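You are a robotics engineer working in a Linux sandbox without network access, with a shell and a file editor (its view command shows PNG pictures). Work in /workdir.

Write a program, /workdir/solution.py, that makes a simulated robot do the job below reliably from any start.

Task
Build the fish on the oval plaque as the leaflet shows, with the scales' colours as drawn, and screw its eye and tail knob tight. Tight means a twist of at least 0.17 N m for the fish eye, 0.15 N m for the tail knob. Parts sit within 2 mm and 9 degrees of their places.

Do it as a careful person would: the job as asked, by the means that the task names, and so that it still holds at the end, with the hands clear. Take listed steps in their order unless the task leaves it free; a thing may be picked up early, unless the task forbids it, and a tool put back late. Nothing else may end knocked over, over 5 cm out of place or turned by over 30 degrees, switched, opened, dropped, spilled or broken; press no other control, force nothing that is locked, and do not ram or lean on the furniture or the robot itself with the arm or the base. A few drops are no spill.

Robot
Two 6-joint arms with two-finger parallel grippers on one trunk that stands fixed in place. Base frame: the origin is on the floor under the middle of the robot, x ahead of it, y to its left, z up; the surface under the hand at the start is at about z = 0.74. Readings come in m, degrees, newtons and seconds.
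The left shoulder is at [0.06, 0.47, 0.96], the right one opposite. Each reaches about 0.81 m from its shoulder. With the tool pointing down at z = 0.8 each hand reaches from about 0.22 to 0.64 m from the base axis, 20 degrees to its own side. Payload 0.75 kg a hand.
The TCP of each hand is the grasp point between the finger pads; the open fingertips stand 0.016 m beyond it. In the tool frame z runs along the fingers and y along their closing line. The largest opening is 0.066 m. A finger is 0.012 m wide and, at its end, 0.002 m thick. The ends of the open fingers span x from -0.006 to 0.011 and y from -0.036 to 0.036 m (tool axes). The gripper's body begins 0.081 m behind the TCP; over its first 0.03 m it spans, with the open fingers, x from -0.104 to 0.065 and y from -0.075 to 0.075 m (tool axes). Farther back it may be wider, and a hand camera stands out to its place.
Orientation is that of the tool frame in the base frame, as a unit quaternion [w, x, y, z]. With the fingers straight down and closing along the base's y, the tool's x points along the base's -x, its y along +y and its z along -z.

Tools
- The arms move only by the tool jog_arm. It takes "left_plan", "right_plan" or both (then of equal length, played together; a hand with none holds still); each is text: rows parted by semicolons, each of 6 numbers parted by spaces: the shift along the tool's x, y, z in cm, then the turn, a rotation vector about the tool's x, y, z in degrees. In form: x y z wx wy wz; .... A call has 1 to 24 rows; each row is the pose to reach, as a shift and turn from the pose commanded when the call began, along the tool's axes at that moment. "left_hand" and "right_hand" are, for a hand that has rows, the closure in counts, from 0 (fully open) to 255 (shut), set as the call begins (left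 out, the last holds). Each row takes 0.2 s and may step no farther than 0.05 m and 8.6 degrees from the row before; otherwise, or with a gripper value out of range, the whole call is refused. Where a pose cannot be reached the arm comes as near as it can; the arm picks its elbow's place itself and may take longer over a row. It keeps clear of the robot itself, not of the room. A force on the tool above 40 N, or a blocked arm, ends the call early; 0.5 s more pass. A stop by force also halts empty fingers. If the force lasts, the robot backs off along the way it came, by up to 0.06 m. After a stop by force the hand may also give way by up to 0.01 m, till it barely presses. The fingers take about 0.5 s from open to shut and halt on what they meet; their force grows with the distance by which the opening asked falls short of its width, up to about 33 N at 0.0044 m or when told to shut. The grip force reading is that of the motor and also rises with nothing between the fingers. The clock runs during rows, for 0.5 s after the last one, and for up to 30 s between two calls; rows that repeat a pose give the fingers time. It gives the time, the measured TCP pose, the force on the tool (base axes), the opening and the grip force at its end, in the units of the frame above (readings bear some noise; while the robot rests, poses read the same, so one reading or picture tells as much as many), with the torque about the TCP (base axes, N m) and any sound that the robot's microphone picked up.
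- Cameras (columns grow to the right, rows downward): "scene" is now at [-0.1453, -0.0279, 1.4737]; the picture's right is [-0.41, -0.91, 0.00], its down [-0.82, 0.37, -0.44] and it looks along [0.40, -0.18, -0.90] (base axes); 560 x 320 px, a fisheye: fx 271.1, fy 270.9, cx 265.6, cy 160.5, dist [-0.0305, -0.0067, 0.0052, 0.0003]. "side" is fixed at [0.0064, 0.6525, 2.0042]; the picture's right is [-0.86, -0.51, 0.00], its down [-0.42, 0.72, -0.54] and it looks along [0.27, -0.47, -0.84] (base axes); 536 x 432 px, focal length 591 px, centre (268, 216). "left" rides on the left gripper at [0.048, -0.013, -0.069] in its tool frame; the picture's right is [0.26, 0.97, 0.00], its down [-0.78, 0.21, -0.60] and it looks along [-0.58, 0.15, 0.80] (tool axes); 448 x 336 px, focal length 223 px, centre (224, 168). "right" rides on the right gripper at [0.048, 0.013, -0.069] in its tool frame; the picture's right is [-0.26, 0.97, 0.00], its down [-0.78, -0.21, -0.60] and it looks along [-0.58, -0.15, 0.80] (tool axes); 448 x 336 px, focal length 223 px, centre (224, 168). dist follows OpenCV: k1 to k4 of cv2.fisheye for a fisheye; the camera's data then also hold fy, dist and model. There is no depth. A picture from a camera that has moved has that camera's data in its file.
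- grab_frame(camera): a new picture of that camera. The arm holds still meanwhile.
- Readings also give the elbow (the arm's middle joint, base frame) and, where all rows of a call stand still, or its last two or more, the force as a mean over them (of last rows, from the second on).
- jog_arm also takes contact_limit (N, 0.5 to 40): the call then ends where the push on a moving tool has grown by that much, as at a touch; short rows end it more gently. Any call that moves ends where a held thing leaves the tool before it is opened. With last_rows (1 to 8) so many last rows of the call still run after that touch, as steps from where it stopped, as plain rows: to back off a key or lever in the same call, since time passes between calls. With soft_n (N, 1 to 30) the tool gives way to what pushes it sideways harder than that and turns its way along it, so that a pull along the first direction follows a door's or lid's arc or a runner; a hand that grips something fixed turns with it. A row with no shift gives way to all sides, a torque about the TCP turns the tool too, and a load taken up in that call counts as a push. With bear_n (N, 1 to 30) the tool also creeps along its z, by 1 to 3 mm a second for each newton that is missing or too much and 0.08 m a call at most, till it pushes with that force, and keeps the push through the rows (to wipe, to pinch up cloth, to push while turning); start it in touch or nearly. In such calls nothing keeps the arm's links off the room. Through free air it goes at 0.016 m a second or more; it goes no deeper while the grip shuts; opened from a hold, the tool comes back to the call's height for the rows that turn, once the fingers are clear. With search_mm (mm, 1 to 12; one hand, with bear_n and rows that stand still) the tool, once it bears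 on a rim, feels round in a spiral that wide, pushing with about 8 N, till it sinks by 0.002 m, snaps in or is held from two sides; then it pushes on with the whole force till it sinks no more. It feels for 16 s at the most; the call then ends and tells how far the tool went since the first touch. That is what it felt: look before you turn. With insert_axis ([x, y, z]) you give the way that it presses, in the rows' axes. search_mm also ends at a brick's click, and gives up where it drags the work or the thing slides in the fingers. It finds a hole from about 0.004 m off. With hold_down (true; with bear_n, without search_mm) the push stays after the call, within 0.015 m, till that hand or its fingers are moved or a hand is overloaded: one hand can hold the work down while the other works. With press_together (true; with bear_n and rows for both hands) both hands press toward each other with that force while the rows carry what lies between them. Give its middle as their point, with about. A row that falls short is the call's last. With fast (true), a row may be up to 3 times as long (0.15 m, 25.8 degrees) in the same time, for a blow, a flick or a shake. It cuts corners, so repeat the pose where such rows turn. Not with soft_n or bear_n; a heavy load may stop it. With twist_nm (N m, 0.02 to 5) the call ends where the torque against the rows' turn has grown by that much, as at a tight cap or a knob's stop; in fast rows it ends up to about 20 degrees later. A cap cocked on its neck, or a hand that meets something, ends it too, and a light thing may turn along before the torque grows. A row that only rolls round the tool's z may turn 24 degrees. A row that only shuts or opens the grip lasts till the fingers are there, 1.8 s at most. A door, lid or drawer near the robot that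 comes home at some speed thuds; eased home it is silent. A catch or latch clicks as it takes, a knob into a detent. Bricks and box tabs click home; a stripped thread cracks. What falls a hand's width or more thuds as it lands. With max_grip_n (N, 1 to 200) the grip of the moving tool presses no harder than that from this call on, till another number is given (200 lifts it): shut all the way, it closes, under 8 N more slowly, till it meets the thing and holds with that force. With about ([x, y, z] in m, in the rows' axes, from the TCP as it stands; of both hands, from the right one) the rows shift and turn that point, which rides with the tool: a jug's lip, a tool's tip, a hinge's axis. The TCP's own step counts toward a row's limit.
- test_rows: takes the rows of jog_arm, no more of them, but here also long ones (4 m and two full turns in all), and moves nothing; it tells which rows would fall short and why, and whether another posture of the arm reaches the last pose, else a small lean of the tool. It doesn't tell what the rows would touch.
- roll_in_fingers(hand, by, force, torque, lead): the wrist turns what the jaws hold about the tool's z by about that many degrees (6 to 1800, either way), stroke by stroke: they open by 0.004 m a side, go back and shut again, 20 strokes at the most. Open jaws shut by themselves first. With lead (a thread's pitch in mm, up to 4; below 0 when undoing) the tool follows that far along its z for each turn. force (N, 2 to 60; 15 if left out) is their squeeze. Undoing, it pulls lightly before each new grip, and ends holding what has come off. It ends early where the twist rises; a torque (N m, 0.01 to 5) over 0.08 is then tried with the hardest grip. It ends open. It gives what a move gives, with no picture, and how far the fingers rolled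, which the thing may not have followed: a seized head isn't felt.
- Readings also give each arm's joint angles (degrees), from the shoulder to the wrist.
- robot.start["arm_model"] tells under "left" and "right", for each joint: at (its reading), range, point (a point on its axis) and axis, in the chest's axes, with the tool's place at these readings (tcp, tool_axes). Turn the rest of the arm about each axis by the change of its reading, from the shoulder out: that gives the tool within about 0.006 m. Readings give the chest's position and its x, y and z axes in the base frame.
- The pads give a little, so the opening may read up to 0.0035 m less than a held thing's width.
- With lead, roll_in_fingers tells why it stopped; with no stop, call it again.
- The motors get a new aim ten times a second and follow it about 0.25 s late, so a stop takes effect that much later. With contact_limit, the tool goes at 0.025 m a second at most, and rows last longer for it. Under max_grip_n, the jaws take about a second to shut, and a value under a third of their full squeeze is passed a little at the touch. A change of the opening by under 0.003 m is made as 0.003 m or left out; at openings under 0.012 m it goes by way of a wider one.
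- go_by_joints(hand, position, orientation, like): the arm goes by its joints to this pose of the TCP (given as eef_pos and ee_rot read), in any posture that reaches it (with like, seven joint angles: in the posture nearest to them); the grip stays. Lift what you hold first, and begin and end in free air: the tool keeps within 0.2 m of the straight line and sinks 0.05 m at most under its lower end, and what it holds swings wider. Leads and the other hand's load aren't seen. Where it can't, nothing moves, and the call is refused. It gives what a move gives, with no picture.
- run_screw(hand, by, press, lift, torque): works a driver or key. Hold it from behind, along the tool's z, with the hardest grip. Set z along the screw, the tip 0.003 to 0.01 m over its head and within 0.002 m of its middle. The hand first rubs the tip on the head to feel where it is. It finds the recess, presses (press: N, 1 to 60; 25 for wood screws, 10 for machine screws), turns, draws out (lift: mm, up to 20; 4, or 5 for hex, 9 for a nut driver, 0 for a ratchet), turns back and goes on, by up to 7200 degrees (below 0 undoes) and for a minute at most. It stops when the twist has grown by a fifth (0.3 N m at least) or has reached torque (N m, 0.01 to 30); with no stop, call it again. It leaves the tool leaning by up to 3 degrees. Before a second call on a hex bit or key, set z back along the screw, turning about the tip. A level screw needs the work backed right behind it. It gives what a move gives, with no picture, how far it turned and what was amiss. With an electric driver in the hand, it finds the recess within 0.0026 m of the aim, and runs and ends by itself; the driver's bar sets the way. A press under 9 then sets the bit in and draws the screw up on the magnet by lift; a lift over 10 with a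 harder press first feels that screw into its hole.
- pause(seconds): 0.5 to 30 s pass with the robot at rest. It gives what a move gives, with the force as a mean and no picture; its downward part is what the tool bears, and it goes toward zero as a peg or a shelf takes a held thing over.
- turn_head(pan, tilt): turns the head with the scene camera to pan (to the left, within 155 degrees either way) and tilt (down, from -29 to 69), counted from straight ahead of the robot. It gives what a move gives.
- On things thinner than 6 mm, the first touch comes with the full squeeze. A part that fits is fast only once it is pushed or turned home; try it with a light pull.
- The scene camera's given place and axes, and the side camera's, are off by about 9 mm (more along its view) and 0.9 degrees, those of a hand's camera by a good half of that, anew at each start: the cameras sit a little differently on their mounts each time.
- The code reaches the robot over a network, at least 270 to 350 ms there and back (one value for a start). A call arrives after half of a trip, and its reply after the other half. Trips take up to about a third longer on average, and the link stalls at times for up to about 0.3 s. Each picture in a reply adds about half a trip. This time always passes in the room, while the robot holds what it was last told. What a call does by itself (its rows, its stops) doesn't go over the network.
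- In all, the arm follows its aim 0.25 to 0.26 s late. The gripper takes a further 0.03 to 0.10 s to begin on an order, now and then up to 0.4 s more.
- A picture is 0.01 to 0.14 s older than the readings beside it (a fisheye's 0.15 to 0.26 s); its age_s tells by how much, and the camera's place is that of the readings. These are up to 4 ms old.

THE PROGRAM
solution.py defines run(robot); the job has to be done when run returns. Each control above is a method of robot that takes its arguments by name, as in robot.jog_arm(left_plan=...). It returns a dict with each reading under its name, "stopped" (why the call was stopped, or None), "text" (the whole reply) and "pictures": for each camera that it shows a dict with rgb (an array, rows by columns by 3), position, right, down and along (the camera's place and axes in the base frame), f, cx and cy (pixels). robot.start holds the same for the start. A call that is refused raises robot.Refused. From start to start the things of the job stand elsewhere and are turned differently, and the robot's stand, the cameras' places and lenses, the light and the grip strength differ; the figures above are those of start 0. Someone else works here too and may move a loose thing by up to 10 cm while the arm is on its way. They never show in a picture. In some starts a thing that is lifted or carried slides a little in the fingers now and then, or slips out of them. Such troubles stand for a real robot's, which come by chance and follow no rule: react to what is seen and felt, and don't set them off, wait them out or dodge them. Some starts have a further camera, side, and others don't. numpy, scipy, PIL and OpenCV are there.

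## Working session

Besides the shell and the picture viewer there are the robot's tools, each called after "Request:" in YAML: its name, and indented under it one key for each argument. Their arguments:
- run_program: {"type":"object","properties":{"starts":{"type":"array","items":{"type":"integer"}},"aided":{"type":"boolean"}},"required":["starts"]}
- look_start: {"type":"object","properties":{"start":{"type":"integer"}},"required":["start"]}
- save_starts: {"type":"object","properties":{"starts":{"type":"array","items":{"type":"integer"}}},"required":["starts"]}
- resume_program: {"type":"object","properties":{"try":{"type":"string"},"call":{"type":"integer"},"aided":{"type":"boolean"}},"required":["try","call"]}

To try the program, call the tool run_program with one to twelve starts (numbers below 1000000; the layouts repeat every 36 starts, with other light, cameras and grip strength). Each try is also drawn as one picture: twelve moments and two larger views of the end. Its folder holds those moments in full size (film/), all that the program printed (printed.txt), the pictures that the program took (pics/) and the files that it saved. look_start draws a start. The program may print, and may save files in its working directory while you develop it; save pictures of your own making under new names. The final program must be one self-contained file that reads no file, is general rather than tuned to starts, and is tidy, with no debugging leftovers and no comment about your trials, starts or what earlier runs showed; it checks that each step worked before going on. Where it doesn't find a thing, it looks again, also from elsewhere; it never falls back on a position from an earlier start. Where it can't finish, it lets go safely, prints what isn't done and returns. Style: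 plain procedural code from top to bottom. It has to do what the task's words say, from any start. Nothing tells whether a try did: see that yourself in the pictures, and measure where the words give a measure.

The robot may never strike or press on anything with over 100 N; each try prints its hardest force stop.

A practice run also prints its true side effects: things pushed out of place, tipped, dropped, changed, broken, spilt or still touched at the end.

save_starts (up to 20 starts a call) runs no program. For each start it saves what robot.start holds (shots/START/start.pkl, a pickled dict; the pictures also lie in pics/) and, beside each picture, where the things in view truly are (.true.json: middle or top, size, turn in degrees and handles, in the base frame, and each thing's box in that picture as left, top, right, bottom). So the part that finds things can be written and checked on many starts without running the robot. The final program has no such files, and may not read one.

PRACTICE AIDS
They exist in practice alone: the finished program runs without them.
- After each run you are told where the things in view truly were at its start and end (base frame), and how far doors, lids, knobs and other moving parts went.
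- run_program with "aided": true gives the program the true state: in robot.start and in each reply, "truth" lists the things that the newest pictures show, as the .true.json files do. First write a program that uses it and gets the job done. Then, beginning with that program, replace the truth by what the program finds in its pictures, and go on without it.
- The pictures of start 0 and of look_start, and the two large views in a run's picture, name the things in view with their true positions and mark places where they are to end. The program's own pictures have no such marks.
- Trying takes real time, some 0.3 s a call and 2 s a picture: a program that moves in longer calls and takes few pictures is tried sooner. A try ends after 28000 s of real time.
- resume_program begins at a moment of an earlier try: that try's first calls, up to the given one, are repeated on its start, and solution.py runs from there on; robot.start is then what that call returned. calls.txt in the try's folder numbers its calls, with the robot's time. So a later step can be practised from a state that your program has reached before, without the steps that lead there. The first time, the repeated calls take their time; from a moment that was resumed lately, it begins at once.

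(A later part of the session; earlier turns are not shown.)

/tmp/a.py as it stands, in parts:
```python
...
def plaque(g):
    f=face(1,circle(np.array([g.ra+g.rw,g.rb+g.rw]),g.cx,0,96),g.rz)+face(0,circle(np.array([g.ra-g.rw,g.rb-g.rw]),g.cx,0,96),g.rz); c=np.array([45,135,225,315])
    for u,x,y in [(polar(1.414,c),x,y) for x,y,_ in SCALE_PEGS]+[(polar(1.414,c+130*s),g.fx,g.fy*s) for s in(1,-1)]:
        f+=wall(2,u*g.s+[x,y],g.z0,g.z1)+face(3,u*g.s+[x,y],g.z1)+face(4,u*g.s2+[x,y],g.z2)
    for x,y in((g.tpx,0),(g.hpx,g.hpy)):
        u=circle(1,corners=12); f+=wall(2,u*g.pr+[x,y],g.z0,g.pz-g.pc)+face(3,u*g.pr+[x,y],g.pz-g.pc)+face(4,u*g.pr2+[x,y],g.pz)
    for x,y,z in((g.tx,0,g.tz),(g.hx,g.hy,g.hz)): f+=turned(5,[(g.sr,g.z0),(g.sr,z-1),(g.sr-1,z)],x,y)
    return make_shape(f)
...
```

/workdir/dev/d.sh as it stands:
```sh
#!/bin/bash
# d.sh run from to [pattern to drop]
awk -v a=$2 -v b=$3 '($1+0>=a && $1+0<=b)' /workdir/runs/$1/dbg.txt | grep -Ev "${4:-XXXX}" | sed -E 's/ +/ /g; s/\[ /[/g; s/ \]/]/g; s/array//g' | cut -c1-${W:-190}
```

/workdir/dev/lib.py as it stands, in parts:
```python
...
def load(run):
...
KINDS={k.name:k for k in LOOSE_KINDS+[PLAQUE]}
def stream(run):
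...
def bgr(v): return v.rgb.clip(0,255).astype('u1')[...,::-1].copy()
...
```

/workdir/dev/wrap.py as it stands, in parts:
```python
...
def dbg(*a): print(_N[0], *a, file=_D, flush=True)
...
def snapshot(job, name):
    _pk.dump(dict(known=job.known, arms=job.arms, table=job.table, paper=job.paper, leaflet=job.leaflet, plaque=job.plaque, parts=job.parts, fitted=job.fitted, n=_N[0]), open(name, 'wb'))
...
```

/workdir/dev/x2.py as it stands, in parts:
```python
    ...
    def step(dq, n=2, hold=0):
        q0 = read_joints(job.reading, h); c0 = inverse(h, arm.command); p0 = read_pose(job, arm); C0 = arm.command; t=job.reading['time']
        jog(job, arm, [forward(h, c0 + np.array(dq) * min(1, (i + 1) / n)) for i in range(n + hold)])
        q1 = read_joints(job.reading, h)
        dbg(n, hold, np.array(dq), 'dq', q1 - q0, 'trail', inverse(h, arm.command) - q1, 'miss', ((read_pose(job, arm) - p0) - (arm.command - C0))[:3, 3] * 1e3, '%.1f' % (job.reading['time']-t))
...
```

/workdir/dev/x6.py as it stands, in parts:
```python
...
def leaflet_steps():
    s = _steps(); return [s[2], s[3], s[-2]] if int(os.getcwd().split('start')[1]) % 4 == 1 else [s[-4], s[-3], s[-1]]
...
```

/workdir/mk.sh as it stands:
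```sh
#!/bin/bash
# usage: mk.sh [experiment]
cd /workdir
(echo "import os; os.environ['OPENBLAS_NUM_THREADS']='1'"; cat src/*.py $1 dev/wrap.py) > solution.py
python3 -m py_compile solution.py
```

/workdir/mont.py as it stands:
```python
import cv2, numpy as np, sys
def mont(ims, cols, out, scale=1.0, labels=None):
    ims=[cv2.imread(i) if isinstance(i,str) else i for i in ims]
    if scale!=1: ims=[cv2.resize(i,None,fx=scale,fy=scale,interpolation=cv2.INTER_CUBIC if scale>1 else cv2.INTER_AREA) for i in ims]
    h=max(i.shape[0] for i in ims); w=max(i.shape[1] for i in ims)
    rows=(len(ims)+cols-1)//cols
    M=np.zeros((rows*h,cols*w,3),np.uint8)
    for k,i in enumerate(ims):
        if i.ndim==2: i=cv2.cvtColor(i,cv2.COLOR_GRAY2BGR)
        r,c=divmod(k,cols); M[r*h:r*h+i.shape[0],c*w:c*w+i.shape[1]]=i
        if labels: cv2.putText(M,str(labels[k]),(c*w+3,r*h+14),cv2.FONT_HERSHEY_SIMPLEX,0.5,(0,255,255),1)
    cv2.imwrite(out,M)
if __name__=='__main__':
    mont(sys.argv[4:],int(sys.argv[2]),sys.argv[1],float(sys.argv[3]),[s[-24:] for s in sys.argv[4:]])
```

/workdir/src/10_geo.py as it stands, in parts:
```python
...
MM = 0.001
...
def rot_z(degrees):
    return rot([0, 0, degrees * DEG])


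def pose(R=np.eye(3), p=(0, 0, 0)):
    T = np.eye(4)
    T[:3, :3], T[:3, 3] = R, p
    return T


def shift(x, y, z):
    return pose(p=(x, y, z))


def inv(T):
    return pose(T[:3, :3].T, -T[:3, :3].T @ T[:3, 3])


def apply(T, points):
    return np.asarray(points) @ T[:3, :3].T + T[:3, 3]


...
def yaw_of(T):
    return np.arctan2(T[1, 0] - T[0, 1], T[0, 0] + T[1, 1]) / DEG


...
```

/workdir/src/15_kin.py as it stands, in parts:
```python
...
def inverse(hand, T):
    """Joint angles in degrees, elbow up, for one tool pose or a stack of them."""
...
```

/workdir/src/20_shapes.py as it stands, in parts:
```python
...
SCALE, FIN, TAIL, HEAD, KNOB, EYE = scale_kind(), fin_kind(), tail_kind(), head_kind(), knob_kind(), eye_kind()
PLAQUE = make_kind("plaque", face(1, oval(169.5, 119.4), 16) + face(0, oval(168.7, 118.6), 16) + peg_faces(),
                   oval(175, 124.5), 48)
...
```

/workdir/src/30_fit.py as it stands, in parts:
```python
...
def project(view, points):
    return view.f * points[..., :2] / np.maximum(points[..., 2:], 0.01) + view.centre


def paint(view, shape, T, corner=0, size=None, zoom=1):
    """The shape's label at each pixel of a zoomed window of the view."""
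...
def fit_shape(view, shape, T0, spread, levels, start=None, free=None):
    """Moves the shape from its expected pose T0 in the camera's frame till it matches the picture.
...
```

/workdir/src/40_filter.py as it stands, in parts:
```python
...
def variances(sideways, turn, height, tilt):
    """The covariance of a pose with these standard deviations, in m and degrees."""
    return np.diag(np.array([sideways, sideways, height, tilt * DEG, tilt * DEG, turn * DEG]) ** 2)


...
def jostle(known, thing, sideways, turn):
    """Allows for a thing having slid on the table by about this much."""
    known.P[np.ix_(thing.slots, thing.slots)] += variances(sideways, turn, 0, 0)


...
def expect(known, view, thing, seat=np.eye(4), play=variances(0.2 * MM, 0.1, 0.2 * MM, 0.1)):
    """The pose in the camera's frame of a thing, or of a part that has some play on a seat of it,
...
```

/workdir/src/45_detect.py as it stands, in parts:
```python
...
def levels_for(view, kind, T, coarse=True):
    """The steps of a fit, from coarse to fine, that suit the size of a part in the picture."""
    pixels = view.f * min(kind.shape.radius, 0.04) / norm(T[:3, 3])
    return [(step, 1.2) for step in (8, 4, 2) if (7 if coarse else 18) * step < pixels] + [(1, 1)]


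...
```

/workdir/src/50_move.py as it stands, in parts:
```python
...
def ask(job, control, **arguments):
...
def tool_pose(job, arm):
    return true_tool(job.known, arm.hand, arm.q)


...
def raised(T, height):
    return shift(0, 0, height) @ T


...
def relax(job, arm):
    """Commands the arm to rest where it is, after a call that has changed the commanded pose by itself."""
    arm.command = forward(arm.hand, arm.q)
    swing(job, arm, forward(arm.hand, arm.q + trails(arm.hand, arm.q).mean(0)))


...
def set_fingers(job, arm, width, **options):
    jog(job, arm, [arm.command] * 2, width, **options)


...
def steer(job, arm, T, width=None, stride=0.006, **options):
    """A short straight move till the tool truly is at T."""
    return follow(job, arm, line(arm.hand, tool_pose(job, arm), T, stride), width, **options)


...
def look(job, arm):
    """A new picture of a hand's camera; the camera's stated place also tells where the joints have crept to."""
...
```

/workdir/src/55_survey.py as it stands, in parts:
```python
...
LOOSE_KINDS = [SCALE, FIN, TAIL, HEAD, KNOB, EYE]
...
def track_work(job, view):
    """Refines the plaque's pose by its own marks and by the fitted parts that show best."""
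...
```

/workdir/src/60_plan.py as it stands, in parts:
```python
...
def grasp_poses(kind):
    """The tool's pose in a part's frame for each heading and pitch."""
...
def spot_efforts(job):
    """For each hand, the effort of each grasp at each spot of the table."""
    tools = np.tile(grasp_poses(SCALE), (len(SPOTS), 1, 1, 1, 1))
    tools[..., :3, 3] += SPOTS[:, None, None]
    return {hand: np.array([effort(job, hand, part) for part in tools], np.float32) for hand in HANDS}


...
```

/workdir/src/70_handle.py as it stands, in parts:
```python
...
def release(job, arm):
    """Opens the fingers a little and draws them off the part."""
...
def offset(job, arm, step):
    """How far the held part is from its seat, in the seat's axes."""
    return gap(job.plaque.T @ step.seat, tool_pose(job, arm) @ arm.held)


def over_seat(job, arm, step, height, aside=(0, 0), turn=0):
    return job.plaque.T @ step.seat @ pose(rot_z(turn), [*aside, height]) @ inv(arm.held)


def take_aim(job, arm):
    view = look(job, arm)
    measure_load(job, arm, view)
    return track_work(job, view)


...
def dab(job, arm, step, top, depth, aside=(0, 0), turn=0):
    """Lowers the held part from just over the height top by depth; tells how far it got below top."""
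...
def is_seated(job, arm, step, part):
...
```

Request:
run_program:
  starts: [5,13,11,2]
  aided: true

```text
start 5: the program ran to its end; ended at 244 s after 140 calls; force stops 0; side effects: none; picture: runs/015_start5/film.png
truly, at the start (base frame, m): oval plaque middle [0.418, -0.151, 0.764], turned -92.0 degrees; fish tail middle [0.434, -0.461, 0.748], turned -87.0 degrees; fish fin middle [0.584, -0.498, 0.749], turned 173.0 degrees; fish fin middle [0.431, -0.598, 0.749], turned 165.0 degrees; teal fish scale middle [0.32, 0.185, 0.75], turned 152.0 degrees; red fish scale middle [0.592, 0.073, 0.75], turned 179.0 degrees; red fish scale middle [0.232, 0.148, 0.751], turned -143.0 degrees; white fish scale middle [0.221, 0.299, 0.75], turned 108.0 degrees; teal fish scale middle [0.447, 0.16, 0.75], turned -168.0 degrees; white fish scale middle [0.337, 0.414, 0.75], turned 140.0 degrees; teal fish scale middle [0.617, 0.163, 0.75], turned 35.0 degrees; red fish scale middle [0.349, 0.114, 0.75], turned -92.0 degrees; red fish scale middle [0.328, 0.339, 0.75], turned 88.0 degrees; teal fish scale middle [0.446, 0.088, 0.75], turned 163.0 degrees; red fish scale middle [0.528, 0.146, 0.75], turned -17.0 degrees; white fish scale middle [0.415, 0.286, 0.75], turned 17.0 degrees
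truly, at the end (base frame, m): oval plaque middle [0.419, -0.151, 0.764], turned -92.0 degrees; fish tail middle [0.422, -0.055, 0.764], turned -92.0 degrees; fish fin middle [0.584, -0.498, 0.749], turned 173.0 degrees; fish fin middle [0.431, -0.598, 0.749], turned 165.0 degrees; teal fish scale middle [0.32, 0.185, 0.75], turned 152.0 degrees; red fish scale middle [0.592, 0.073, 0.75], turned 179.0 degrees; red fish scale middle [0.232, 0.148, 0.751], turned -143.0 degrees; white fish scale middle [0.221, 0.299, 0.75], turned 108.0 degrees; teal fish scale middle [0.447, 0.16, 0.75], turned -168.0 degrees; white fish scale middle [0.337, 0.414, 0.75], turned 140.0 degrees; teal fish scale middle [0.617, 0.163, 0.75], turned 35.0 degrees; red fish scale middle [0.349, 0.114, 0.75], turned -92.0 degrees; red fish scale middle [0.328, 0.339, 0.75], turned 88.0 degrees; teal fish scale middle [0.42, -0.119, 0.766], turned -92.0 degrees; red fish scale middle [0.528, 0.146, 0.75], turned -17.0 degrees; white fish scale middle [0.415, 0.286, 0.75], turned 17.0 degrees
real 354 s, cpu 32 s

start 13: the program ran to its end; ended at 310 s after 121 calls; force stops 0; side effects: none; picture: runs/015_start13/film.png
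truly, at the start (base frame, m): oval plaque middle [0.388, -0.27, 0.764], turned -86.0 degrees; fish tail middle [0.465, -0.525, 0.748], turned -90.0 degrees; fish fin middle [0.412, -0.781, 0.749], turned 43.0 degrees; fish fin middle [0.413, -0.671, 0.749], turned 85.0 degrees; teal fish scale middle [0.317, 0.109, 0.75], turned 102.0 degrees; red fish scale middle [0.52, 0.036, 0.75], turned 9.0 degrees; red fish scale middle [0.236, 0.138, 0.751], turned -130.0 degrees; white fish scale middle [0.219, 0.231, 0.75], turned -8.0 degrees; teal fish scale middle [0.483, 0.267, 0.75], turned -167.0 degrees; white fish scale middle [0.346, -0.037, 0.75], turned 48.0 degrees; teal fish scale middle [0.516, 0.101, 0.75], turned -108.0 degrees; red fish scale middle [0.211, 0.053, 0.751], turned -70.0 degrees; red fish scale middle [0.415, 0.175, 0.751], turned -52.0 degrees; teal fish scale middle [0.51, -0.033, 0.75], turned -31.0 degrees; red fish scale middle [0.437, 0.099, 0.75], turned 175.0 degrees; white fish scale middle [0.343, 0.188, 0.75], turned 108.0 degrees
truly, at the end (base frame, m): oval plaque middle [0.389, -0.27, 0.764], turned -77.0 degrees; fish tail middle [0.368, -0.177, 0.764], turned -80.0 degrees; fish fin middle [0.412, -0.781, 0.749], turned 43.0 degrees; fish fin middle [0.413, -0.671, 0.749], turned 85.0 degrees; teal fish scale middle [0.317, 0.109, 0.75], turned 102.0 degrees; red fish scale middle [0.52, 0.036, 0.75], turned 9.0 degrees; red fish scale middle [0.236, 0.138, 0.751], turned -130.0 degrees; white fish scale middle [0.219, 0.231, 0.75], turned -8.0 degrees; teal fish scale middle [0.483, 0.267, 0.75], turned -167.0 degrees; white fish scale middle [0.346, -0.037, 0.75], turned 48.0 degrees; teal fish scale middle [0.516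, 0.101, 0.75], turned -108.0 degrees; red fish scale middle [0.211, 0.053, 0.751], turned -70.0 degrees; red fish scale middle [0.415, 0.175, 0.751], turned -52.0 degrees; teal fish scale middle [0.383, -0.237, 0.769], turned -173.0 degrees; red fish scale middle [0.437, 0.099, 0.75], turned 175.0 degrees; white fish scale middle [0.343, 0.188, 0.75], turned 108.0 degrees
real 405 s, cpu 31 s

start 11: the program ran to its end; ended at 400 s after 128 calls; force stops 0; side effects: none; picture: runs/015_start11/film.png
truly, at the start (base frame, m): oval plaque middle [0.38, -0.209, 0.764], turned -96.0 degrees; fish tail middle [0.631, -0.652, 0.748], turned 78.0 degrees; fish fin middle [0.492, -0.657, 0.749], turned -138.0 degrees; fish fin middle [0.385, -0.667, 0.749], turned 97.0 degrees; teal fish scale middle [0.51, 0.101, 0.75], turned 40.0 degrees; red fish scale middle [0.618, 0.3, 0.75], turned 157.0 degrees; red fish scale middle [0.695, 0.133, 0.75], turned 97.0 degrees; white fish scale middle [0.391, 0.025, 0.751], turned -116.0 degrees; teal fish scale middle [0.617, 0.06, 0.75], turned 62.0 degrees; white fish scale middle [0.572, -0.241, 0.75], turned -42.0 degrees; teal fish scale middle [0.31, 0.214, 0.75], turned -46.0 degrees; red fish scale middle [0.282, 0.103, 0.75], turned -58.0 degrees; red fish scale middle [0.432, 0.285, 0.75], turned -74.0 degrees; teal fish scale middle [0.419, 0.094, 0.75], turned 102.0 degrees; red fish scale middle [0.514, 0.196, 0.75], turned 133.0 degrees; white fish scale middle [0.426, 0.177, 0.75], turned 84.0 degrees
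truly, at the end (base frame, m): oval plaque middle [0.381, -0.209, 0.764], turned -96.0 degrees; fish tail middle [0.631, -0.652, 0.748], turned 78.0 degrees; fish fin middle [0.492, -0.657, 0.749], turned -138.0 degrees; fish fin middle [0.385, -0.667, 0.749], turned 97.0 degrees; teal fish scale middle [0.51, 0.101, 0.75], turned 40.0 degrees; red fish scale middle [0.618, 0.3, 0.75], turned 157.0 degrees; red fish scale middle [0.695, 0.133, 0.75], turned 97.0 degrees; white fish scale middle [0.391, 0.025, 0.751], turned -116.0 degrees; teal fish scale middle [0.617, 0.06, 0.75], turned 62.0 degrees; white fish scale middle [0.572, -0.241, 0.75], turned -42.0 degrees; teal fish scale middle [0.31, 0.214, 0.75], turned -46.0 degrees; red fish scale middle [0.282, 0.103, 0.75], turned -58.0 degrees; red fish scale middle [0.432, 0.285, 0.75], turned -74.0 degrees; teal fish scale middle [0.419, 0.094, 0.75], turned 102.0 degrees; red fish scale middle [0.514, 0.196, 0.75], turned 133.0 degrees; white fish scale middle [0.426, 0.177, 0.75], turned 84.0 degrees
real 518 s, cpu 32 s

start 2: the program ran to its end; ended at 408 s after 166 calls; force stops 0; side effects: none; picture: runs/015_start2/film.png
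truly, at the start (base frame, m): oval plaque middle [0.417, -0.209, 0.764], turned -87.0 degrees; fish tail middle [0.465, -0.477, 0.748], turned 70.0 degrees; fish fin middle [0.242, -0.636, 0.749], turned -98.0 degrees; fish fin middle [0.506, -0.638, 0.749], turned -149.0 degrees; teal fish scale middle [0.233, -0.035, 0.75], turned -119.0 degrees; red fish scale middle [0.427, 0.313, 0.75], turned -108.0 degrees; red fish scale middle [0.212, 0.185, 0.751], turned -114.0 degrees; white fish scale middle [0.481, 0.081, 0.75], turned 87.0 degrees; teal fish scale middle [0.599, 0.233, 0.75], turned 38.0 degrees; white fish scale middle [0.344, 0.034, 0.751], turned -73.0 degrees; teal fish scale middle [0.417, 0.045, 0.75], turned 74.0 degrees; red fish scale middle [0.218, 0.11, 0.751], turned -67.0 degrees; red fish scale middle [0.283, 0.232, 0.75], turned -72.0 degrees; teal fish scale middle [0.553, 0.132, 0.75], turned -103.0 degrees; red fish scale middle [0.551, 0.034, 0.75], turned 157.0 degrees; white fish scale middle [0.291, 0.343, 0.75], turned 166.0 degrees
truly, at the end (base frame, m): oval plaque middle [0.418, -0.212, 0.764], turned -87.0 degrees; fish tail middle [0.465, -0.477, 0.748], turned 70.0 degrees; fish fin middle [0.242, -0.636, 0.749], turned -98.0 degrees; fish fin middle [0.506, -0.638, 0.749], turned -149.0 degrees; teal fish scale middle [0.233, -0.035, 0.75], turned -119.0 degrees; red fish scale middle [0.427, 0.313, 0.75], turned -108.0 degrees; red fish scale middle [0.212, 0.185, 0.751], turned -114.0 degrees; white fish scale middle [0.481, 0.081, 0.75], turned 87.0 degrees; teal fish scale middle [0.599, 0.233, 0.75], turned 38.0 degrees; white fish scale middle [0.344, 0.034, 0.751], turned -73.0 degrees; teal fish scale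 middle [0.417, 0.045, 0.75], turned 74.0 degrees; red fish scale middle [0.381, -0.275, 0.766], turned -87.0 degrees; red fish scale middle [0.283, 0.232, 0.75], turned -72.0 degrees; teal fish scale middle [0.553, 0.132, 0.75], turned -103.0 degrees; red fish scale middle [0.551, 0.034, 0.75], turned 157.0 degrees; white fish scale middle [0.291, 0.343, 0.75], turned 166.0 degrees
real 547 s, cpu 33 s
```

```bash
cd /workdir && for s in 5 13 11 2; do echo "--- $s"; W=175 dev/d.sh 015_start$s 45 999 'fit |sighted|aim |STOPPED roll' | grep -v "set down\|grip" ; done
```

```text
--- 5
59 dab [0. 0.] 0 [0.64 -0.55 17.95 -0.01 -0. 0.15] [-3.8, -4.6, 1.1]
61 ON tail [-0.24 0.3 8.73 -0.59 0.31 -0.15] heading 179.56878003019858
62 dab [0. 0.] 0 [0.65 -0.25 0.04 0.02 -0.31 0.07] [-4.0, -4.1, 6.4]
63 ON tail [0.64 -0.03 -0.13 0.19 0.52 -0.04] heading 179.6621155445323
67 RESULT tail [0.53 -0. -0.73 -0.28 0.87 -0.01] 0.8080585741562238 (([421.13, -79.98, 756.]), -92.0, 0, [0.756, 0.772])
67 ===== teal scale [0.45 0.08] left 4.7 q [-45. 54. 60. -0. 67. 92.] [0.29 0.02] t 104.5
84 ===== teal scale [0.29 0.02] right 0.0 q [64. 51. 63. -0. 66. 56.] False t 135.4
105 dab [0. 0.] 0 [-0.6 0.78 1.28 0.29 0.28 0.13] [0.8, 1.0, 2.7]
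106 ON teal scale [-0.43 0.65 1.76 -0.41 1.14 0.2] heading -179.07918147671182
110 RESULT teal scale [-0.39 0.42 -1.95 0.22 0.26 0.47] 0.8532623243786006 (([419.18, -113.7 , 756.]), -92.0, 0, [0.756, 0.777])
110 ===== tail knob [0.33 -0.57] right 0.0 q [-20. 19. 134. -0. 28. -20.] False t 175.9
126 dab [0. 0.] 0 [-0.4 0.47 5.51 0.12 0.14 0.15] [2.2, 0.8, 2.7]
126 DABBED [-0.4 0.47 5.51 0.12 0.14 0.15] F [2.2, 0.8, 2.7] [-0.07, 0.17, -0.04] w 0.0194 q6 51 204.4
127 looked [0.05 0.34 5.44 -0.02 0.06 -0.02] F [2.2, 0.8, 2.7] [-0.07, 0.17, -0.04] w 0.0194 q6 51 204.4
129 TURNED [0.48 0.14 3.27 0.93 0.02 -74.47] F [0.0, 1.5, 10.6] [-0.28, 0.11, 0.1] w 0.0194 q6 126 207.4
131 TURNED [-0.57 -0.03 3.59 0.13 1.13 -124.33] F [-0.5, -0.4, 7.2] [-0.35, 0.09, 0.07] w 0.0194 q6 175 210.6
133 TURNED [-0.63 -0.02 3.56 0.08 1.16 -124.5] F [0.3, 0.2, 7.9] [-0.23, 0.1, 0.07] w 0.0194 q6 175 212.9
134 ROLL the arm has no room for the strokes 3.0 3
134 rolled [0.3 -0.79 4.64 -0.24 0.34 -124.89] F [0.8, 1.2, 0.1] [-0.31, -0.03, 0.05] w 0.0197 q6 175 237.2
140 RESULT tail knob [-0.86 0.98 2.05 -0.47 1.15 -0.1] 0.46065289194464676 None
--- 13
60 dab [0. 0.] 0 [0.49 -0.73 20.62 0.01 -0.16 0.4] [-0.2, -0.5, 1.0]
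62 ON tail [0.62 -1.11 8.91 -1.44 -0.91 0.31] heading -179.1664005986823
63 dab [0. 0.] 0 [0.67 -0.32 0.6 0.12 -0.03 0.03] [-5.4, -4.8, 8.5]
64 ON tail [0.35 -0.71 0.42 -0.36 0.02 -0.08] heading -179.08100039071925
68 RESULT tail [0.01 -0.44 -0.47 -0.03 0.45 -0.17] 0.8198505160552879 (([381.74, -198.94, 756.]), -86.0, 0, [0.756, 0.772])
68 ===== teal scale [0.51 -0.03] right 3.6 q [47. 63. 42. -7. 65. -146.] False t 109.1
84 dab [0. 0.] 0 [-0.02 0.36 0.3 0.07 0.04 0.05] [-1.6, -1.0, 3.4]
85 ON teal scale [0.31 0.11 0.58 0.51 -0.37 -0.09] heading -135.15061541172935
89 RESULT teal scale [0.29 -0.24 -2.32 -0.11 -1.33 0.18] 0.8189792626555465 (([385.63, -232.71, 756.]), -86.0, 0, [0.756, 0.777])
89 ===== tail knob [0.47 -0.66] right 0.0 q [-25. 37. 96. 0. 47. -26.] False t 143.5
100 SLID
102 SLID
105 dab [0. 0.] 0 [0.13 -0.31 6.48 -0.15 -0.17 -0.08] [-2.9, -3.2, 9.9]
105 DABBED [0.13 -0.31 6.48 -0.15 -0.17 -0.08] F [-2.9, -3.2, 9.9] [-0.23, 0.15, 0.03] w 0.0193 q6 27 173.7
106 looked [-0.17 -1. 6.52 -0.36 -0.19 -0.24] F [-2.9, -3.2, 9.9] [-0.23, 0.15, 0.03] w 0.0193 q6 27 173.7
108 TURNED [-0.44 -0.47 6.02 -0.99 -4.67 -73.86] F [1.2, 0.8, 11.8] [0.1, 0.02, -0.01] w 0.0196 q6 102 176.9
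110 TURNED [-0.26 -1.04 6.36 -2.69 -10.08 -147.36] F [-3.6, -2.3, 9.2] [-0.11, -0.49, 0.04] w 0.0198 q6 175 179.9
112 TURNED [-0.17 -1.13 6.16 -2.88 -10.14 -147.77] F [-0.2, 0.2, 11.8] [-0.35, -0.15, 0.07] w 0.0198 q6 175 182.1
113 ROLL None 3.0 3
113 rolled [0.36 -0.59 -11.44 -2.42 -10.69 -128.68] F [1.7, 1.0, 1.7] [-0.1, 0.06, 0.09] w 0.0655 q6 156 247.2
115 rolled [-3.2 15.32 -1.08 -1.57 0.75 10.39] F [-1.0, -1.3, 0.4] [0.12, -0.05, -0.05] w 0.0 q6 16 302.7
121 RESULT tail knob [1.32 -9.84 0.85 4.82 -0.04 -0.24] 0.2550082302290102 None
--- 11
46 NOT SEEN
49 ===== red scale [0.25 0.05] right 1.9 q [71. 54. 58. 0. 67. -97.] False t 76.0
64 dab [0. 0.] 0 [-0.81 -0.17 1. -0.05 -0.02 -0.27] [-0.3, -0.4, 3.5]
65 ON red scale [-0.02 -0.52 0.14 -0.07 -1.09 0.23] heading -88.10501245079638
69 RESULT red scale [0.44 -0.57 -2.01 -0.27 -0.51 1.16] 0.8636977398493975 None
69 ===== head [0.33 -0.47] right 0.0 q [-1. 14. 137. 0. 28. 95.] False t 107.0
86 dab [0. 0.] 0 [-0.81 -1.51 26.68 -0.26 0.11 -0.15] [0.0, 0.5, 0.6]
88 ON head [-0.53 -0.69 8.2 -0.24 0.2 -0.08] heading -0.3069919837857114
89 dab [0. 0.] 0 [-2.17 -0.76 0.78 0.17 0.17 0.01] [-1.0, 0.3, 10.3]
90 ON head [-0.42 -0.98 0.35 0.53 -3.95 -0.43] heading 0.14742673184025
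94 RESULT head [-0.45 0.62 0.15 0.89 0.74 -0.57] 0.8572739368008363 None
94 ===== eye [0.44 -0.57] right 0.0 q [-15. 30. 111. 0. 39. -13.] False t 152.5
110 dab [0. 0.] 0 [-0.24 -0.26 7.64 -0.07 -0.07 -0.21] [-2.2, -1.3, 12.5]
110 DABBED [-0.24 -0.26 7.64 -0.07 -0.07 -0.21] F [-2.2, -1.3, 12.5] [-0.08, 0.28, -0.05] w 0.0225 q6 32 179.1
111 looked [-0.48 -0.55 7.36 0.06 0.02 0.67] F [-2.2, -1.3, 12.5] [-0.08, 0.28, -0.05] w 0.0225 q6 33 179.1
113 TURNED [-0.8 0.94 6.38 1.36 0.76 -74.1] F [-2.7, 1.1, 6.7] [-0.11, 0.35, -0.02] w 0.0225 q6 108 182.1
115 TURNED [-0.5 1.57 6.68 0.57 2.9 -141.43] F [-1.0, 1.0, 11.6] [-0.12, 0.21, 0.11] w 0.0225 q6 176 185.1
117 TURNED [-0.4 1.41 6.62 0.65 3.06 -142.45] F [-0.8, 0.2, 13.0] [-0.11, 0.22, 0.09] w 0.0223 q6 176 187.3
118 ROLL None 174.0 3
118 rolled [-0.7 0.24 1.79 -0.98 0.35 -99.06] F [0.2, 0.1, 2.2] [-0.1, 0.11, -0.03] w 0.0661 q6 130 254.4
120 ROLL None 202.0 4
120 rolled [-8.18 -2.59 -10.28 -2.45 -0.26 -145.73] F [0.1, 4.8, 7.6] [-0.13, 0.05, -0.02] w 0.0652 q6 175 325.0
122 ROLL the twist at the wrist rose to the torque asked for 38.0 3
122 rolled [2.64 5.44 -8.4 -3.16 -0.41 -41.31] F [-2.0, -0.6, 0.1] [0.07, -0.18, 0.02] w 0.0659 q6 70 393.4
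128 RESULT eye [0.43 1.07 3.09 1.41 -0.35 -0.47] 0.7376403860509142 None
--- 2
62 ===== red scale [0.25 0.04] right 0.3 q [70. 52. 63. -0. 66. -95.] False t 92.1
82 dab [0. 0.] 0 [-0.67 -0.35 1.18 0.07 0.11 0.23] [0.1, 0.4, 3.5]
83 ON red scale [0.13 -0.38 2.32 -1.32 1.02 1.05] heading -165.5067969434842
84 dab [0. 0.] 0 [-0.43 0.46 -1.6 0.45 0.06 -0.03] [-4.9, -3.2, 15.6]
85 ON red scale [-0.41 0.72 -1.11 1.8 -0.43 -0.05] heading -165.45252989341927
89 RESULT red scale [0.17 0.32 -0.16 -0.42 -0.16 0.19] 0.8710842115463763 (([380.72, -266.71, 756.]), -87.0, 0, [0.756, 0.777])
89 ===== head [0.26 -0.51] right 2.0 q [-11. 7. 151. -0. 22. 40.] False t 135.3
106 dab [0. 0.] 0 [-0.31 -0.13 26.78 -0.02 0.07 -0.12] [1.2, 0.1, 0.2]
108 ON head [-0.36 -0.12 7.85 -0.17 -0.1 0.04] heading 44.7479716752228
109 dab [0. 0.] 0 [0. 0.61 -0.02 0.29 0.01 0.07] [0.9, 1.2, 5.6]
110 ON head [-0.15 0.81 -0.11 0.48 0.07 0.21] heading 44.75676341397349
114 RESULT head [-0.17 0.87 -0.13 0.03 0.45 0.1] 0.8790948390870097 None
114 ===== eye [0.71 -0.55] right 6.9 q [-8. 61. 51. 4. 44. -10.] [0.61 -0.46] t 177.1
130 ===== eye [0.61 -0.46] right 2.0 q [1. 54. 60. 0. 65. 123.] False t 203.7
148 dab [0. 0.] 0 [-0.46 -0.06 7.46 -0.09 -0.05 0.06] [-2.2, -0.7, 11.3]
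148 DABBED [-0.46 -0.06 7.46 -0.09 -0.05 0.06] F [-2.2, -0.7, 11.3] [-0.18, 0.34, 0.0] w 0.0224 q6 21 237.4
149 looked [-0.27 -0.44 7.63 -0.34 -0.1 -0.59] F [-2.2, -0.7, 11.3] [-0.18, 0.34, 0.0] w 0.0224 q6 21 237.4
151 TURNED [-0.88 0.9 6.59 0.57 1.11 -76.04] F [-1.7, -1.3, 9.6] [-0.12, 0.33, 0.01] w 0.0224 q6 95 240.4
153 TURNED [-0.11 1.07 5.99 -0.11 2.17 -151.37] F [-0.7, -0.6, 9.8] [-0.12, 0.21, 0.0] w 0.0224 q6 171 243.6
155 TURNED [-0.11 1.04 6.24 -0.25 2.01 -156.46] F [-4.2, -1.0, 7.8] [-0.07, -0.07, 0.03] w 0.0224 q6 175 245.7
156 ROLL None 162.0 3
156 rolled [0.45 1.53 -6.84 -1.65 0.24 -158.24] F [-1.1, -0.7, 2.4] [-0.06, -0.07, 0.03] w 0.066 q6 175 313.2
158 ROLL None 235.0 3
158 rolled [-3.52 6.88 -8.59 -1.5 -0.17 -137.06] F [-3.1, -0.5, 1.1] [0.05, -0.07, -0.04] w 0.066 q6 155 376.4
160 rolled [-20.76 -2.03 -11.15 -3.81 0.7 -76.27] F [-2.2, -1.1, 2.3] [0.0, 0.03, -0.04] w 0.0 q6 95 401.6
166 RESULT eye [-0.9 0.23 4.89 0.82 1.38 -0.35] 0.7411236353809176 None
```

```bash
cd /workdir && cat > dev/v5.py <<'EOF'
# usage: v5.py out cols half run:n,n ...  crop round the fingertips
exec(open('/workdir/dev/lib.py').read())
ims=[];lab=[];r=int(sys.argv[3])
for a in sys.argv[4:]:
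    run,ns=a.split(':'); L,V=stream(run)
    for n in ns.split(','):
        k=min(V,key=lambda i:abs(i-int(n.rstrip('o'))-.1)); v=V[k]; im=bgr(v)
        c=project(v,apply(inv(v.mount),[0,0,.014])).astype(int); z=224/(2*r); corner=c-r
        im=cv2.warpAffine(im,np.array([[z,0,(.5-corner[0])*z-.5],[0,z,(.5-corner[1])*z-.5]]),(224,224),flags=cv2.INTER_CUBIC)
        if n[-1]=='o':
            e=[e for e in L if e['what']=='fit' and e['view']==k and e['fit'] and e['who'] in('measure_load','is_seated','track_part')][0]
            l=paint(v,KINDS[e['kind']].shape,e['fit']['T'],corner,(224,224),z); m=(l!=np.roll(l,1,0))|(l!=np.roll(l,1,1)); im[m]=im[m]*.4+np.array([255,0,255])*.6
        ims.append(im); lab.append(run[9:]+' '+str(k))
mont(ims,int(sys.argv[2]),'/workdir/v/'+sys.argv[1]+'.png',1,lab)
EOF
python3 dev/v5.py a 6 55 015_start5:125,125o,127,129,131,139 015_start13:104,104o,106,108,110,114 015_start11:109,109o,111,115,119,127 015_start2:147,147o,149,153,157,165
```

```text
(no output)
```

View /workdir/v/a.png

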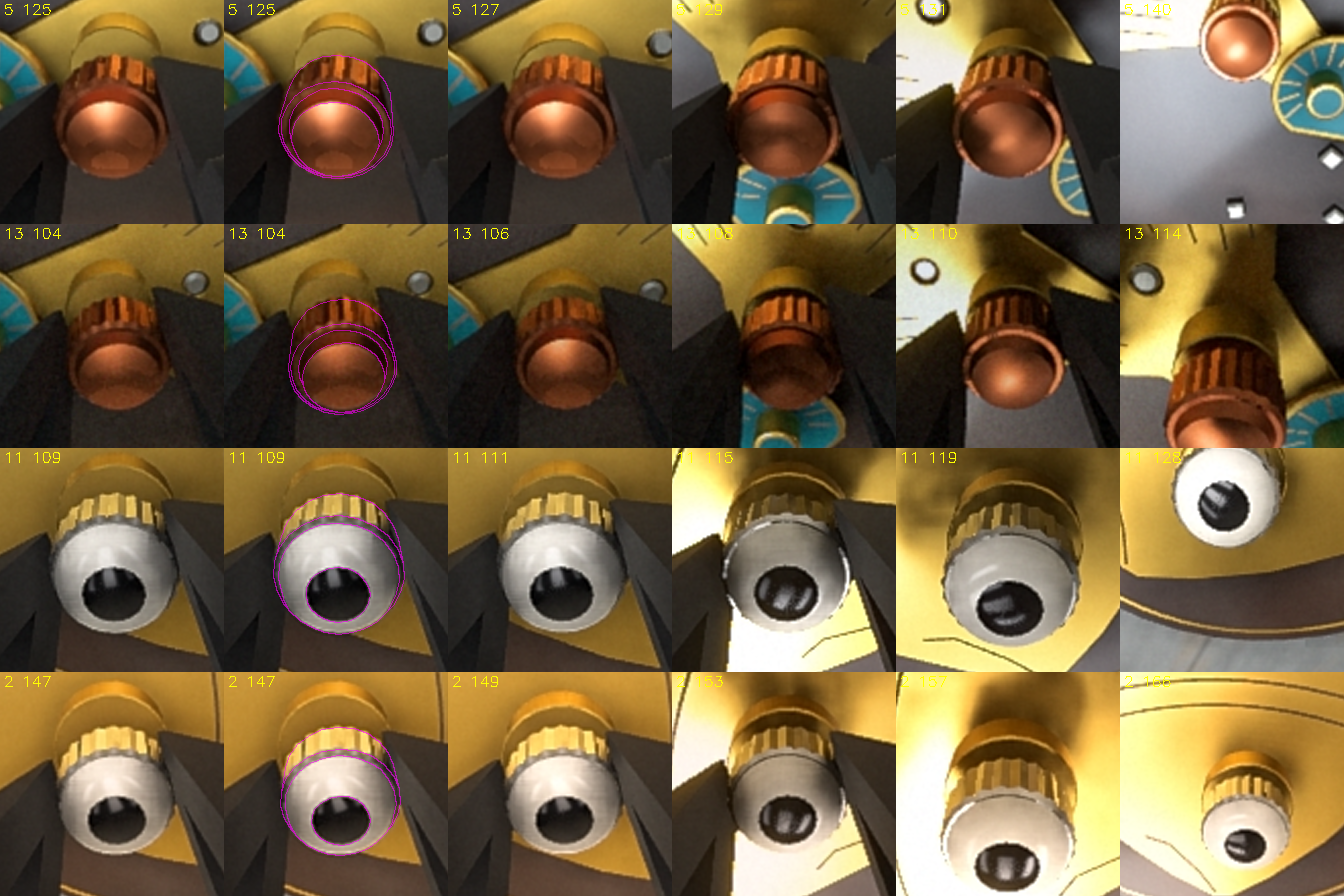

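```bash
cd /workdir && cat > dev/rs.py <<'EOF'
def restore(robot, path):
    import pickle
    S = pickle.load(open('/workdir/runs/' + path, 'rb')); _N[0] = S.pop('n')
    job = Record(robot=robot, reading=robot.start, **S)
    K = {k.name: k for k in LOOSE_KINDS + [PLAQUE]}
    for t in job.parts + job.fitted + [job.plaque]: t.kind = K[t.kind.name]
    job.spot_efforts = spot_efforts(job)
    if 'time' not in job.reading: ask(job, 'pause', seconds=0.5)
    return job
def this_start(): return int(os.getcwd().split('start')[1].split('_')[0])
def tell(job, arm, step, tag):
    r = job.reading
    dbg(tag, offset(job, arm, step) * U, 'F', r['right_wrist_force'], 'Tz', r['right_ft_torque'][2], 'w', r['right_width'], 'q6 %.1f lag %.1f' % (arm.q[5], inverse('right', arm.command)[5] - arm.q[5]), 'yaw %.1f' % yaw_of(job.plaque.T), r['time'])
EOF
cat > dev/x7.py <<'EOF'
def roll(job, arm, angle, per_row, **options):
    turn = angle - inverse(arm.hand, arm.command)[5]
    count = int(abs(turn) / per_row) + 1
    plan = "; ".join(f"0 0 0 0 0 {turn * (i + 1) / count:.3f}" for i in range(count))
    reply = ask(job, "jog_arm", **{arm.hand + "_plan": plan}, **options)
    if 'twist_nm' in options: dbg(reply['text'][-300:] if reply['stopped'] else '')
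    if reply['stopped']:
        return reply['stopped']
    arm.command = arm.command @ pose(rot_z(turn))
def run(robot):
    s = this_start()
    job = restore(robot, {5: '015_start5/lined_125.pkl', 13: '015_start13/lined_104.pkl', 11: '015_start11/lined_109.pkl', 2: '015_start2/lined_147.pkl'}[s])
    arm = job.arms['right']; part = arm.load; step = leaflet_steps()[-2 if part.kind is KNOB else -1]
    steer(job, arm, raised(tool_pose(job, arm), 0.015))
    roll(job, arm, -140, 23)
    def turn_held():
        R = pose(rot_z(-yaw_of(inv(job.plaque.T @ step.seat) @ tool_pose(job, arm) @ arm.held)))
        arm.gripped, arm.held = arm.gripped @ R, arm.held @ R
    turn_held()
    for h in (0.01, 0.004):
        take_aim(job, arm); steer(job, arm, over_seat(job, arm, step, step.entry + h), stride=0.004)
    take_aim(job, arm)
    dab(job, arm, step, step.entry, 0.007); tell(job, arm, step, 'DABBED')
    take_aim(job, arm); tell(job, arm, step, 'looked')
    for i in range(14):
        stop = roll(job, arm, 140, 12, twist_nm=0.25); tell(job, arm, step, 'STROKE')
        if stop:
            ask(job, 'pause', seconds=0.5); tell(job, arm, step, 'pause')
        take_aim(job, arm); tell(job, arm, step, 'looked')
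        relax(job, arm)
        set_fingers(job, arm, part.kind.grip_width + 0.014)
        roll(job, arm, -140, 23)
        arm.gripped = arm.held = inv(tool_pose(job, arm)) @ job.plaque.T @ step.seat @ shift(0, 0, 0.003)
        view = look(job, arm); jostle(job.known, job.plaque, 1 * MM, 0.5); track_work(job, view)
        expected = expect(job.known, view, job.plaque, step.seat @ shift(0, 0, 0.003), variances(0.4 * MM, 1, 3 * MM, 1))
        fit = fit_shape(view, part.kind.shape, expected.T, expected.spread, levels_for(view, part.kind, expected.T))
        dbg('HEIGHT', fit.x * U + [0, 0, 3, 0, 0, 0], fit.score)
        arm.gripped = arm.held = inv(grasp_poses(part.kind)[0, 2]); turn_held()
        tell(job, arm, step, 'back')
        steer(job, arm, over_seat(job, arm, step, max(0, fit.x[2] + 0.002)))
        set_fingers(job, arm, 0); tell(job, arm, step, 'shut')
        if stop:
            snapshot(job, 'tight.pkl')
            for k in range(8):
                roll(job, arm, inverse('right', arm.command)[5] + 1.5, 1); tell(job, arm, step, 'creep')
            take_aim(job, arm); tell(job, arm, step, 'looked')
            relax(job, arm)
            break
    release(job, arm); is_seated(job, arm, step, part)
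EOF
cat dev/rs.py dev/x7.py > /tmp/x.py; ./mk.sh /tmp/x.py; ls runs/015_start*/lined*
```

```text
runs/015_start11/lined_109.pkl
runs/015_start11/lined_85.pkl
runs/015_start13/lined_104.pkl
runs/015_start13/lined_59.pkl
runs/015_start2/lined_105.pkl
runs/015_start2/lined_147.pkl
runs/015_start5/lined_125.pkl
runs/015_start5/lined_58.pkl
```

Request:
resume_program:
  try: "015_start11"
  call: 109
  aided: true

```text
start 11: the program ran to its end; ended at 365 s after 96 calls; force stops 0; side effects: none; picture: runs/016_start11/film.png
truly, at the start (base frame, m): oval plaque middle [0.38, -0.209, 0.764], turned -96.0 degrees; fish tail middle [0.631, -0.652, 0.748], turned 78.0 degrees; fish fin middle [0.492, -0.657, 0.749], turned -138.0 degrees; fish fin middle [0.385, -0.667, 0.749], turned 97.0 degrees; teal fish scale middle [0.51, 0.101, 0.75], turned 40.0 degrees; red fish scale middle [0.618, 0.3, 0.75], turned 157.0 degrees; red fish scale middle [0.695, 0.133, 0.75], turned 97.0 degrees; white fish scale middle [0.391, 0.025, 0.751], turned -116.0 degrees; teal fish scale middle [0.617, 0.06, 0.75], turned 62.0 degrees; white fish scale middle [0.572, -0.241, 0.75], turned -42.0 degrees; teal fish scale middle [0.31, 0.214, 0.75], turned -46.0 degrees; red fish scale middle [0.282, 0.103, 0.75], turned -58.0 degrees; red fish scale middle [0.432, 0.285, 0.75], turned -74.0 degrees; teal fish scale middle [0.419, 0.094, 0.75], turned 102.0 degrees; red fish scale middle [0.514, 0.196, 0.75], turned 133.0 degrees; white fish scale middle [0.426, 0.177, 0.75], turned 84.0 degrees
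truly, at the end (base frame, m): oval plaque middle [0.373, -0.213, 0.764], turned -100.0 degrees; fish tail middle [0.631, -0.652, 0.748], turned 78.0 degrees; fish fin middle [0.492, -0.657, 0.749], turned -138.0 degrees; fish fin middle [0.385, -0.667, 0.749], turned 97.0 degrees; teal fish scale middle [0.51, 0.101, 0.75], turned 40.0 degrees; red fish scale middle [0.618, 0.3, 0.75], turned 157.0 degrees; red fish scale middle [0.695, 0.133, 0.75], turned 97.0 degrees; white fish scale middle [0.391, 0.025, 0.751], turned -116.0 degrees; teal fish scale middle [0.617, 0.06, 0.75], turned 62.0 degrees; white fish scale middle [0.572, -0.241, 0.75], turned -42.0 degrees; teal fish scale middle [0.31, 0.214, 0.75], turned -46.0 degrees; red fish scale middle [0.282, 0.103, 0.75], turned -58.0 degrees; red fish scale middle [0.432, 0.285, 0.75], turned -74.0 degrees; teal fish scale middle [0.419, 0.094, 0.75], turned 102.0 degrees; red fish scale middle [0.514, 0.196, 0.75], turned 133.0 degrees; white fish scale middle [0.426, 0.177, 0.75], turned 84.0 degrees
real 356 s, cpu 28 s
```

Request:
resume_program:
  try: "015_start5"
  call: 125
  aided: true

```text
start 5: the program ran to its end; ended at 378 s after 88 calls; force stops 0; side effects: none; picture: runs/017_start5/film.png
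truly, at the start (base frame, m): oval plaque middle [0.418, -0.151, 0.764], turned -92.0 degrees; fish tail middle [0.434, -0.461, 0.748], turned -87.0 degrees; fish fin middle [0.584, -0.498, 0.749], turned 173.0 degrees; fish fin middle [0.431, -0.598, 0.749], turned 165.0 degrees; teal fish scale middle [0.32, 0.185, 0.75], turned 152.0 degrees; red fish scale middle [0.592, 0.073, 0.75], turned 179.0 degrees; red fish scale middle [0.232, 0.148, 0.751], turned -143.0 degrees; white fish scale middle [0.221, 0.299, 0.75], turned 108.0 degrees; teal fish scale middle [0.447, 0.16, 0.75], turned -168.0 degrees; white fish scale middle [0.337, 0.414, 0.75], turned 140.0 degrees; teal fish scale middle [0.617, 0.163, 0.75], turned 35.0 degrees; red fish scale middle [0.349, 0.114, 0.75], turned -92.0 degrees; red fish scale middle [0.328, 0.339, 0.75], turned 88.0 degrees; teal fish scale middle [0.446, 0.088, 0.75], turned 163.0 degrees; red fish scale middle [0.528, 0.146, 0.75], turned -17.0 degrees; white fish scale middle [0.415, 0.286, 0.75], turned 17.0 degrees
truly, at the end (base frame, m): oval plaque middle [0.41, -0.157, 0.764], turned -89.0 degrees; fish tail middle [0.408, -0.061, 0.764], turned -89.0 degrees; fish fin middle [0.584, -0.498, 0.749], turned 173.0 degrees; fish fin middle [0.431, -0.598, 0.749], turned 165.0 degrees; teal fish scale middle [0.32, 0.185, 0.75], turned 152.0 degrees; red fish scale middle [0.592, 0.073, 0.75], turned 179.0 degrees; red fish scale middle [0.232, 0.148, 0.751], turned -143.0 degrees; white fish scale middle [0.221, 0.299, 0.75], turned 108.0 degrees; teal fish scale middle [0.447, 0.16, 0.75], turned -168.0 degrees; white fish scale middle [0.337, 0.414, 0.75], turned 140.0 degrees; teal fish scale middle [0.617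, 0.163, 0.75], turned 35.0 degrees; red fish scale middle [0.349, 0.114, 0.75], turned -92.0 degrees; red fish scale middle [0.328, 0.339, 0.75], turned 88.0 degrees; teal fish scale middle [0.409, -0.126, 0.766], turned -89.0 degrees; red fish scale middle [0.528, 0.146, 0.75], turned -17.0 degrees; white fish scale middle [0.415, 0.286, 0.75], turned 17.0 degrees
real 317 s, cpu 26 s
```

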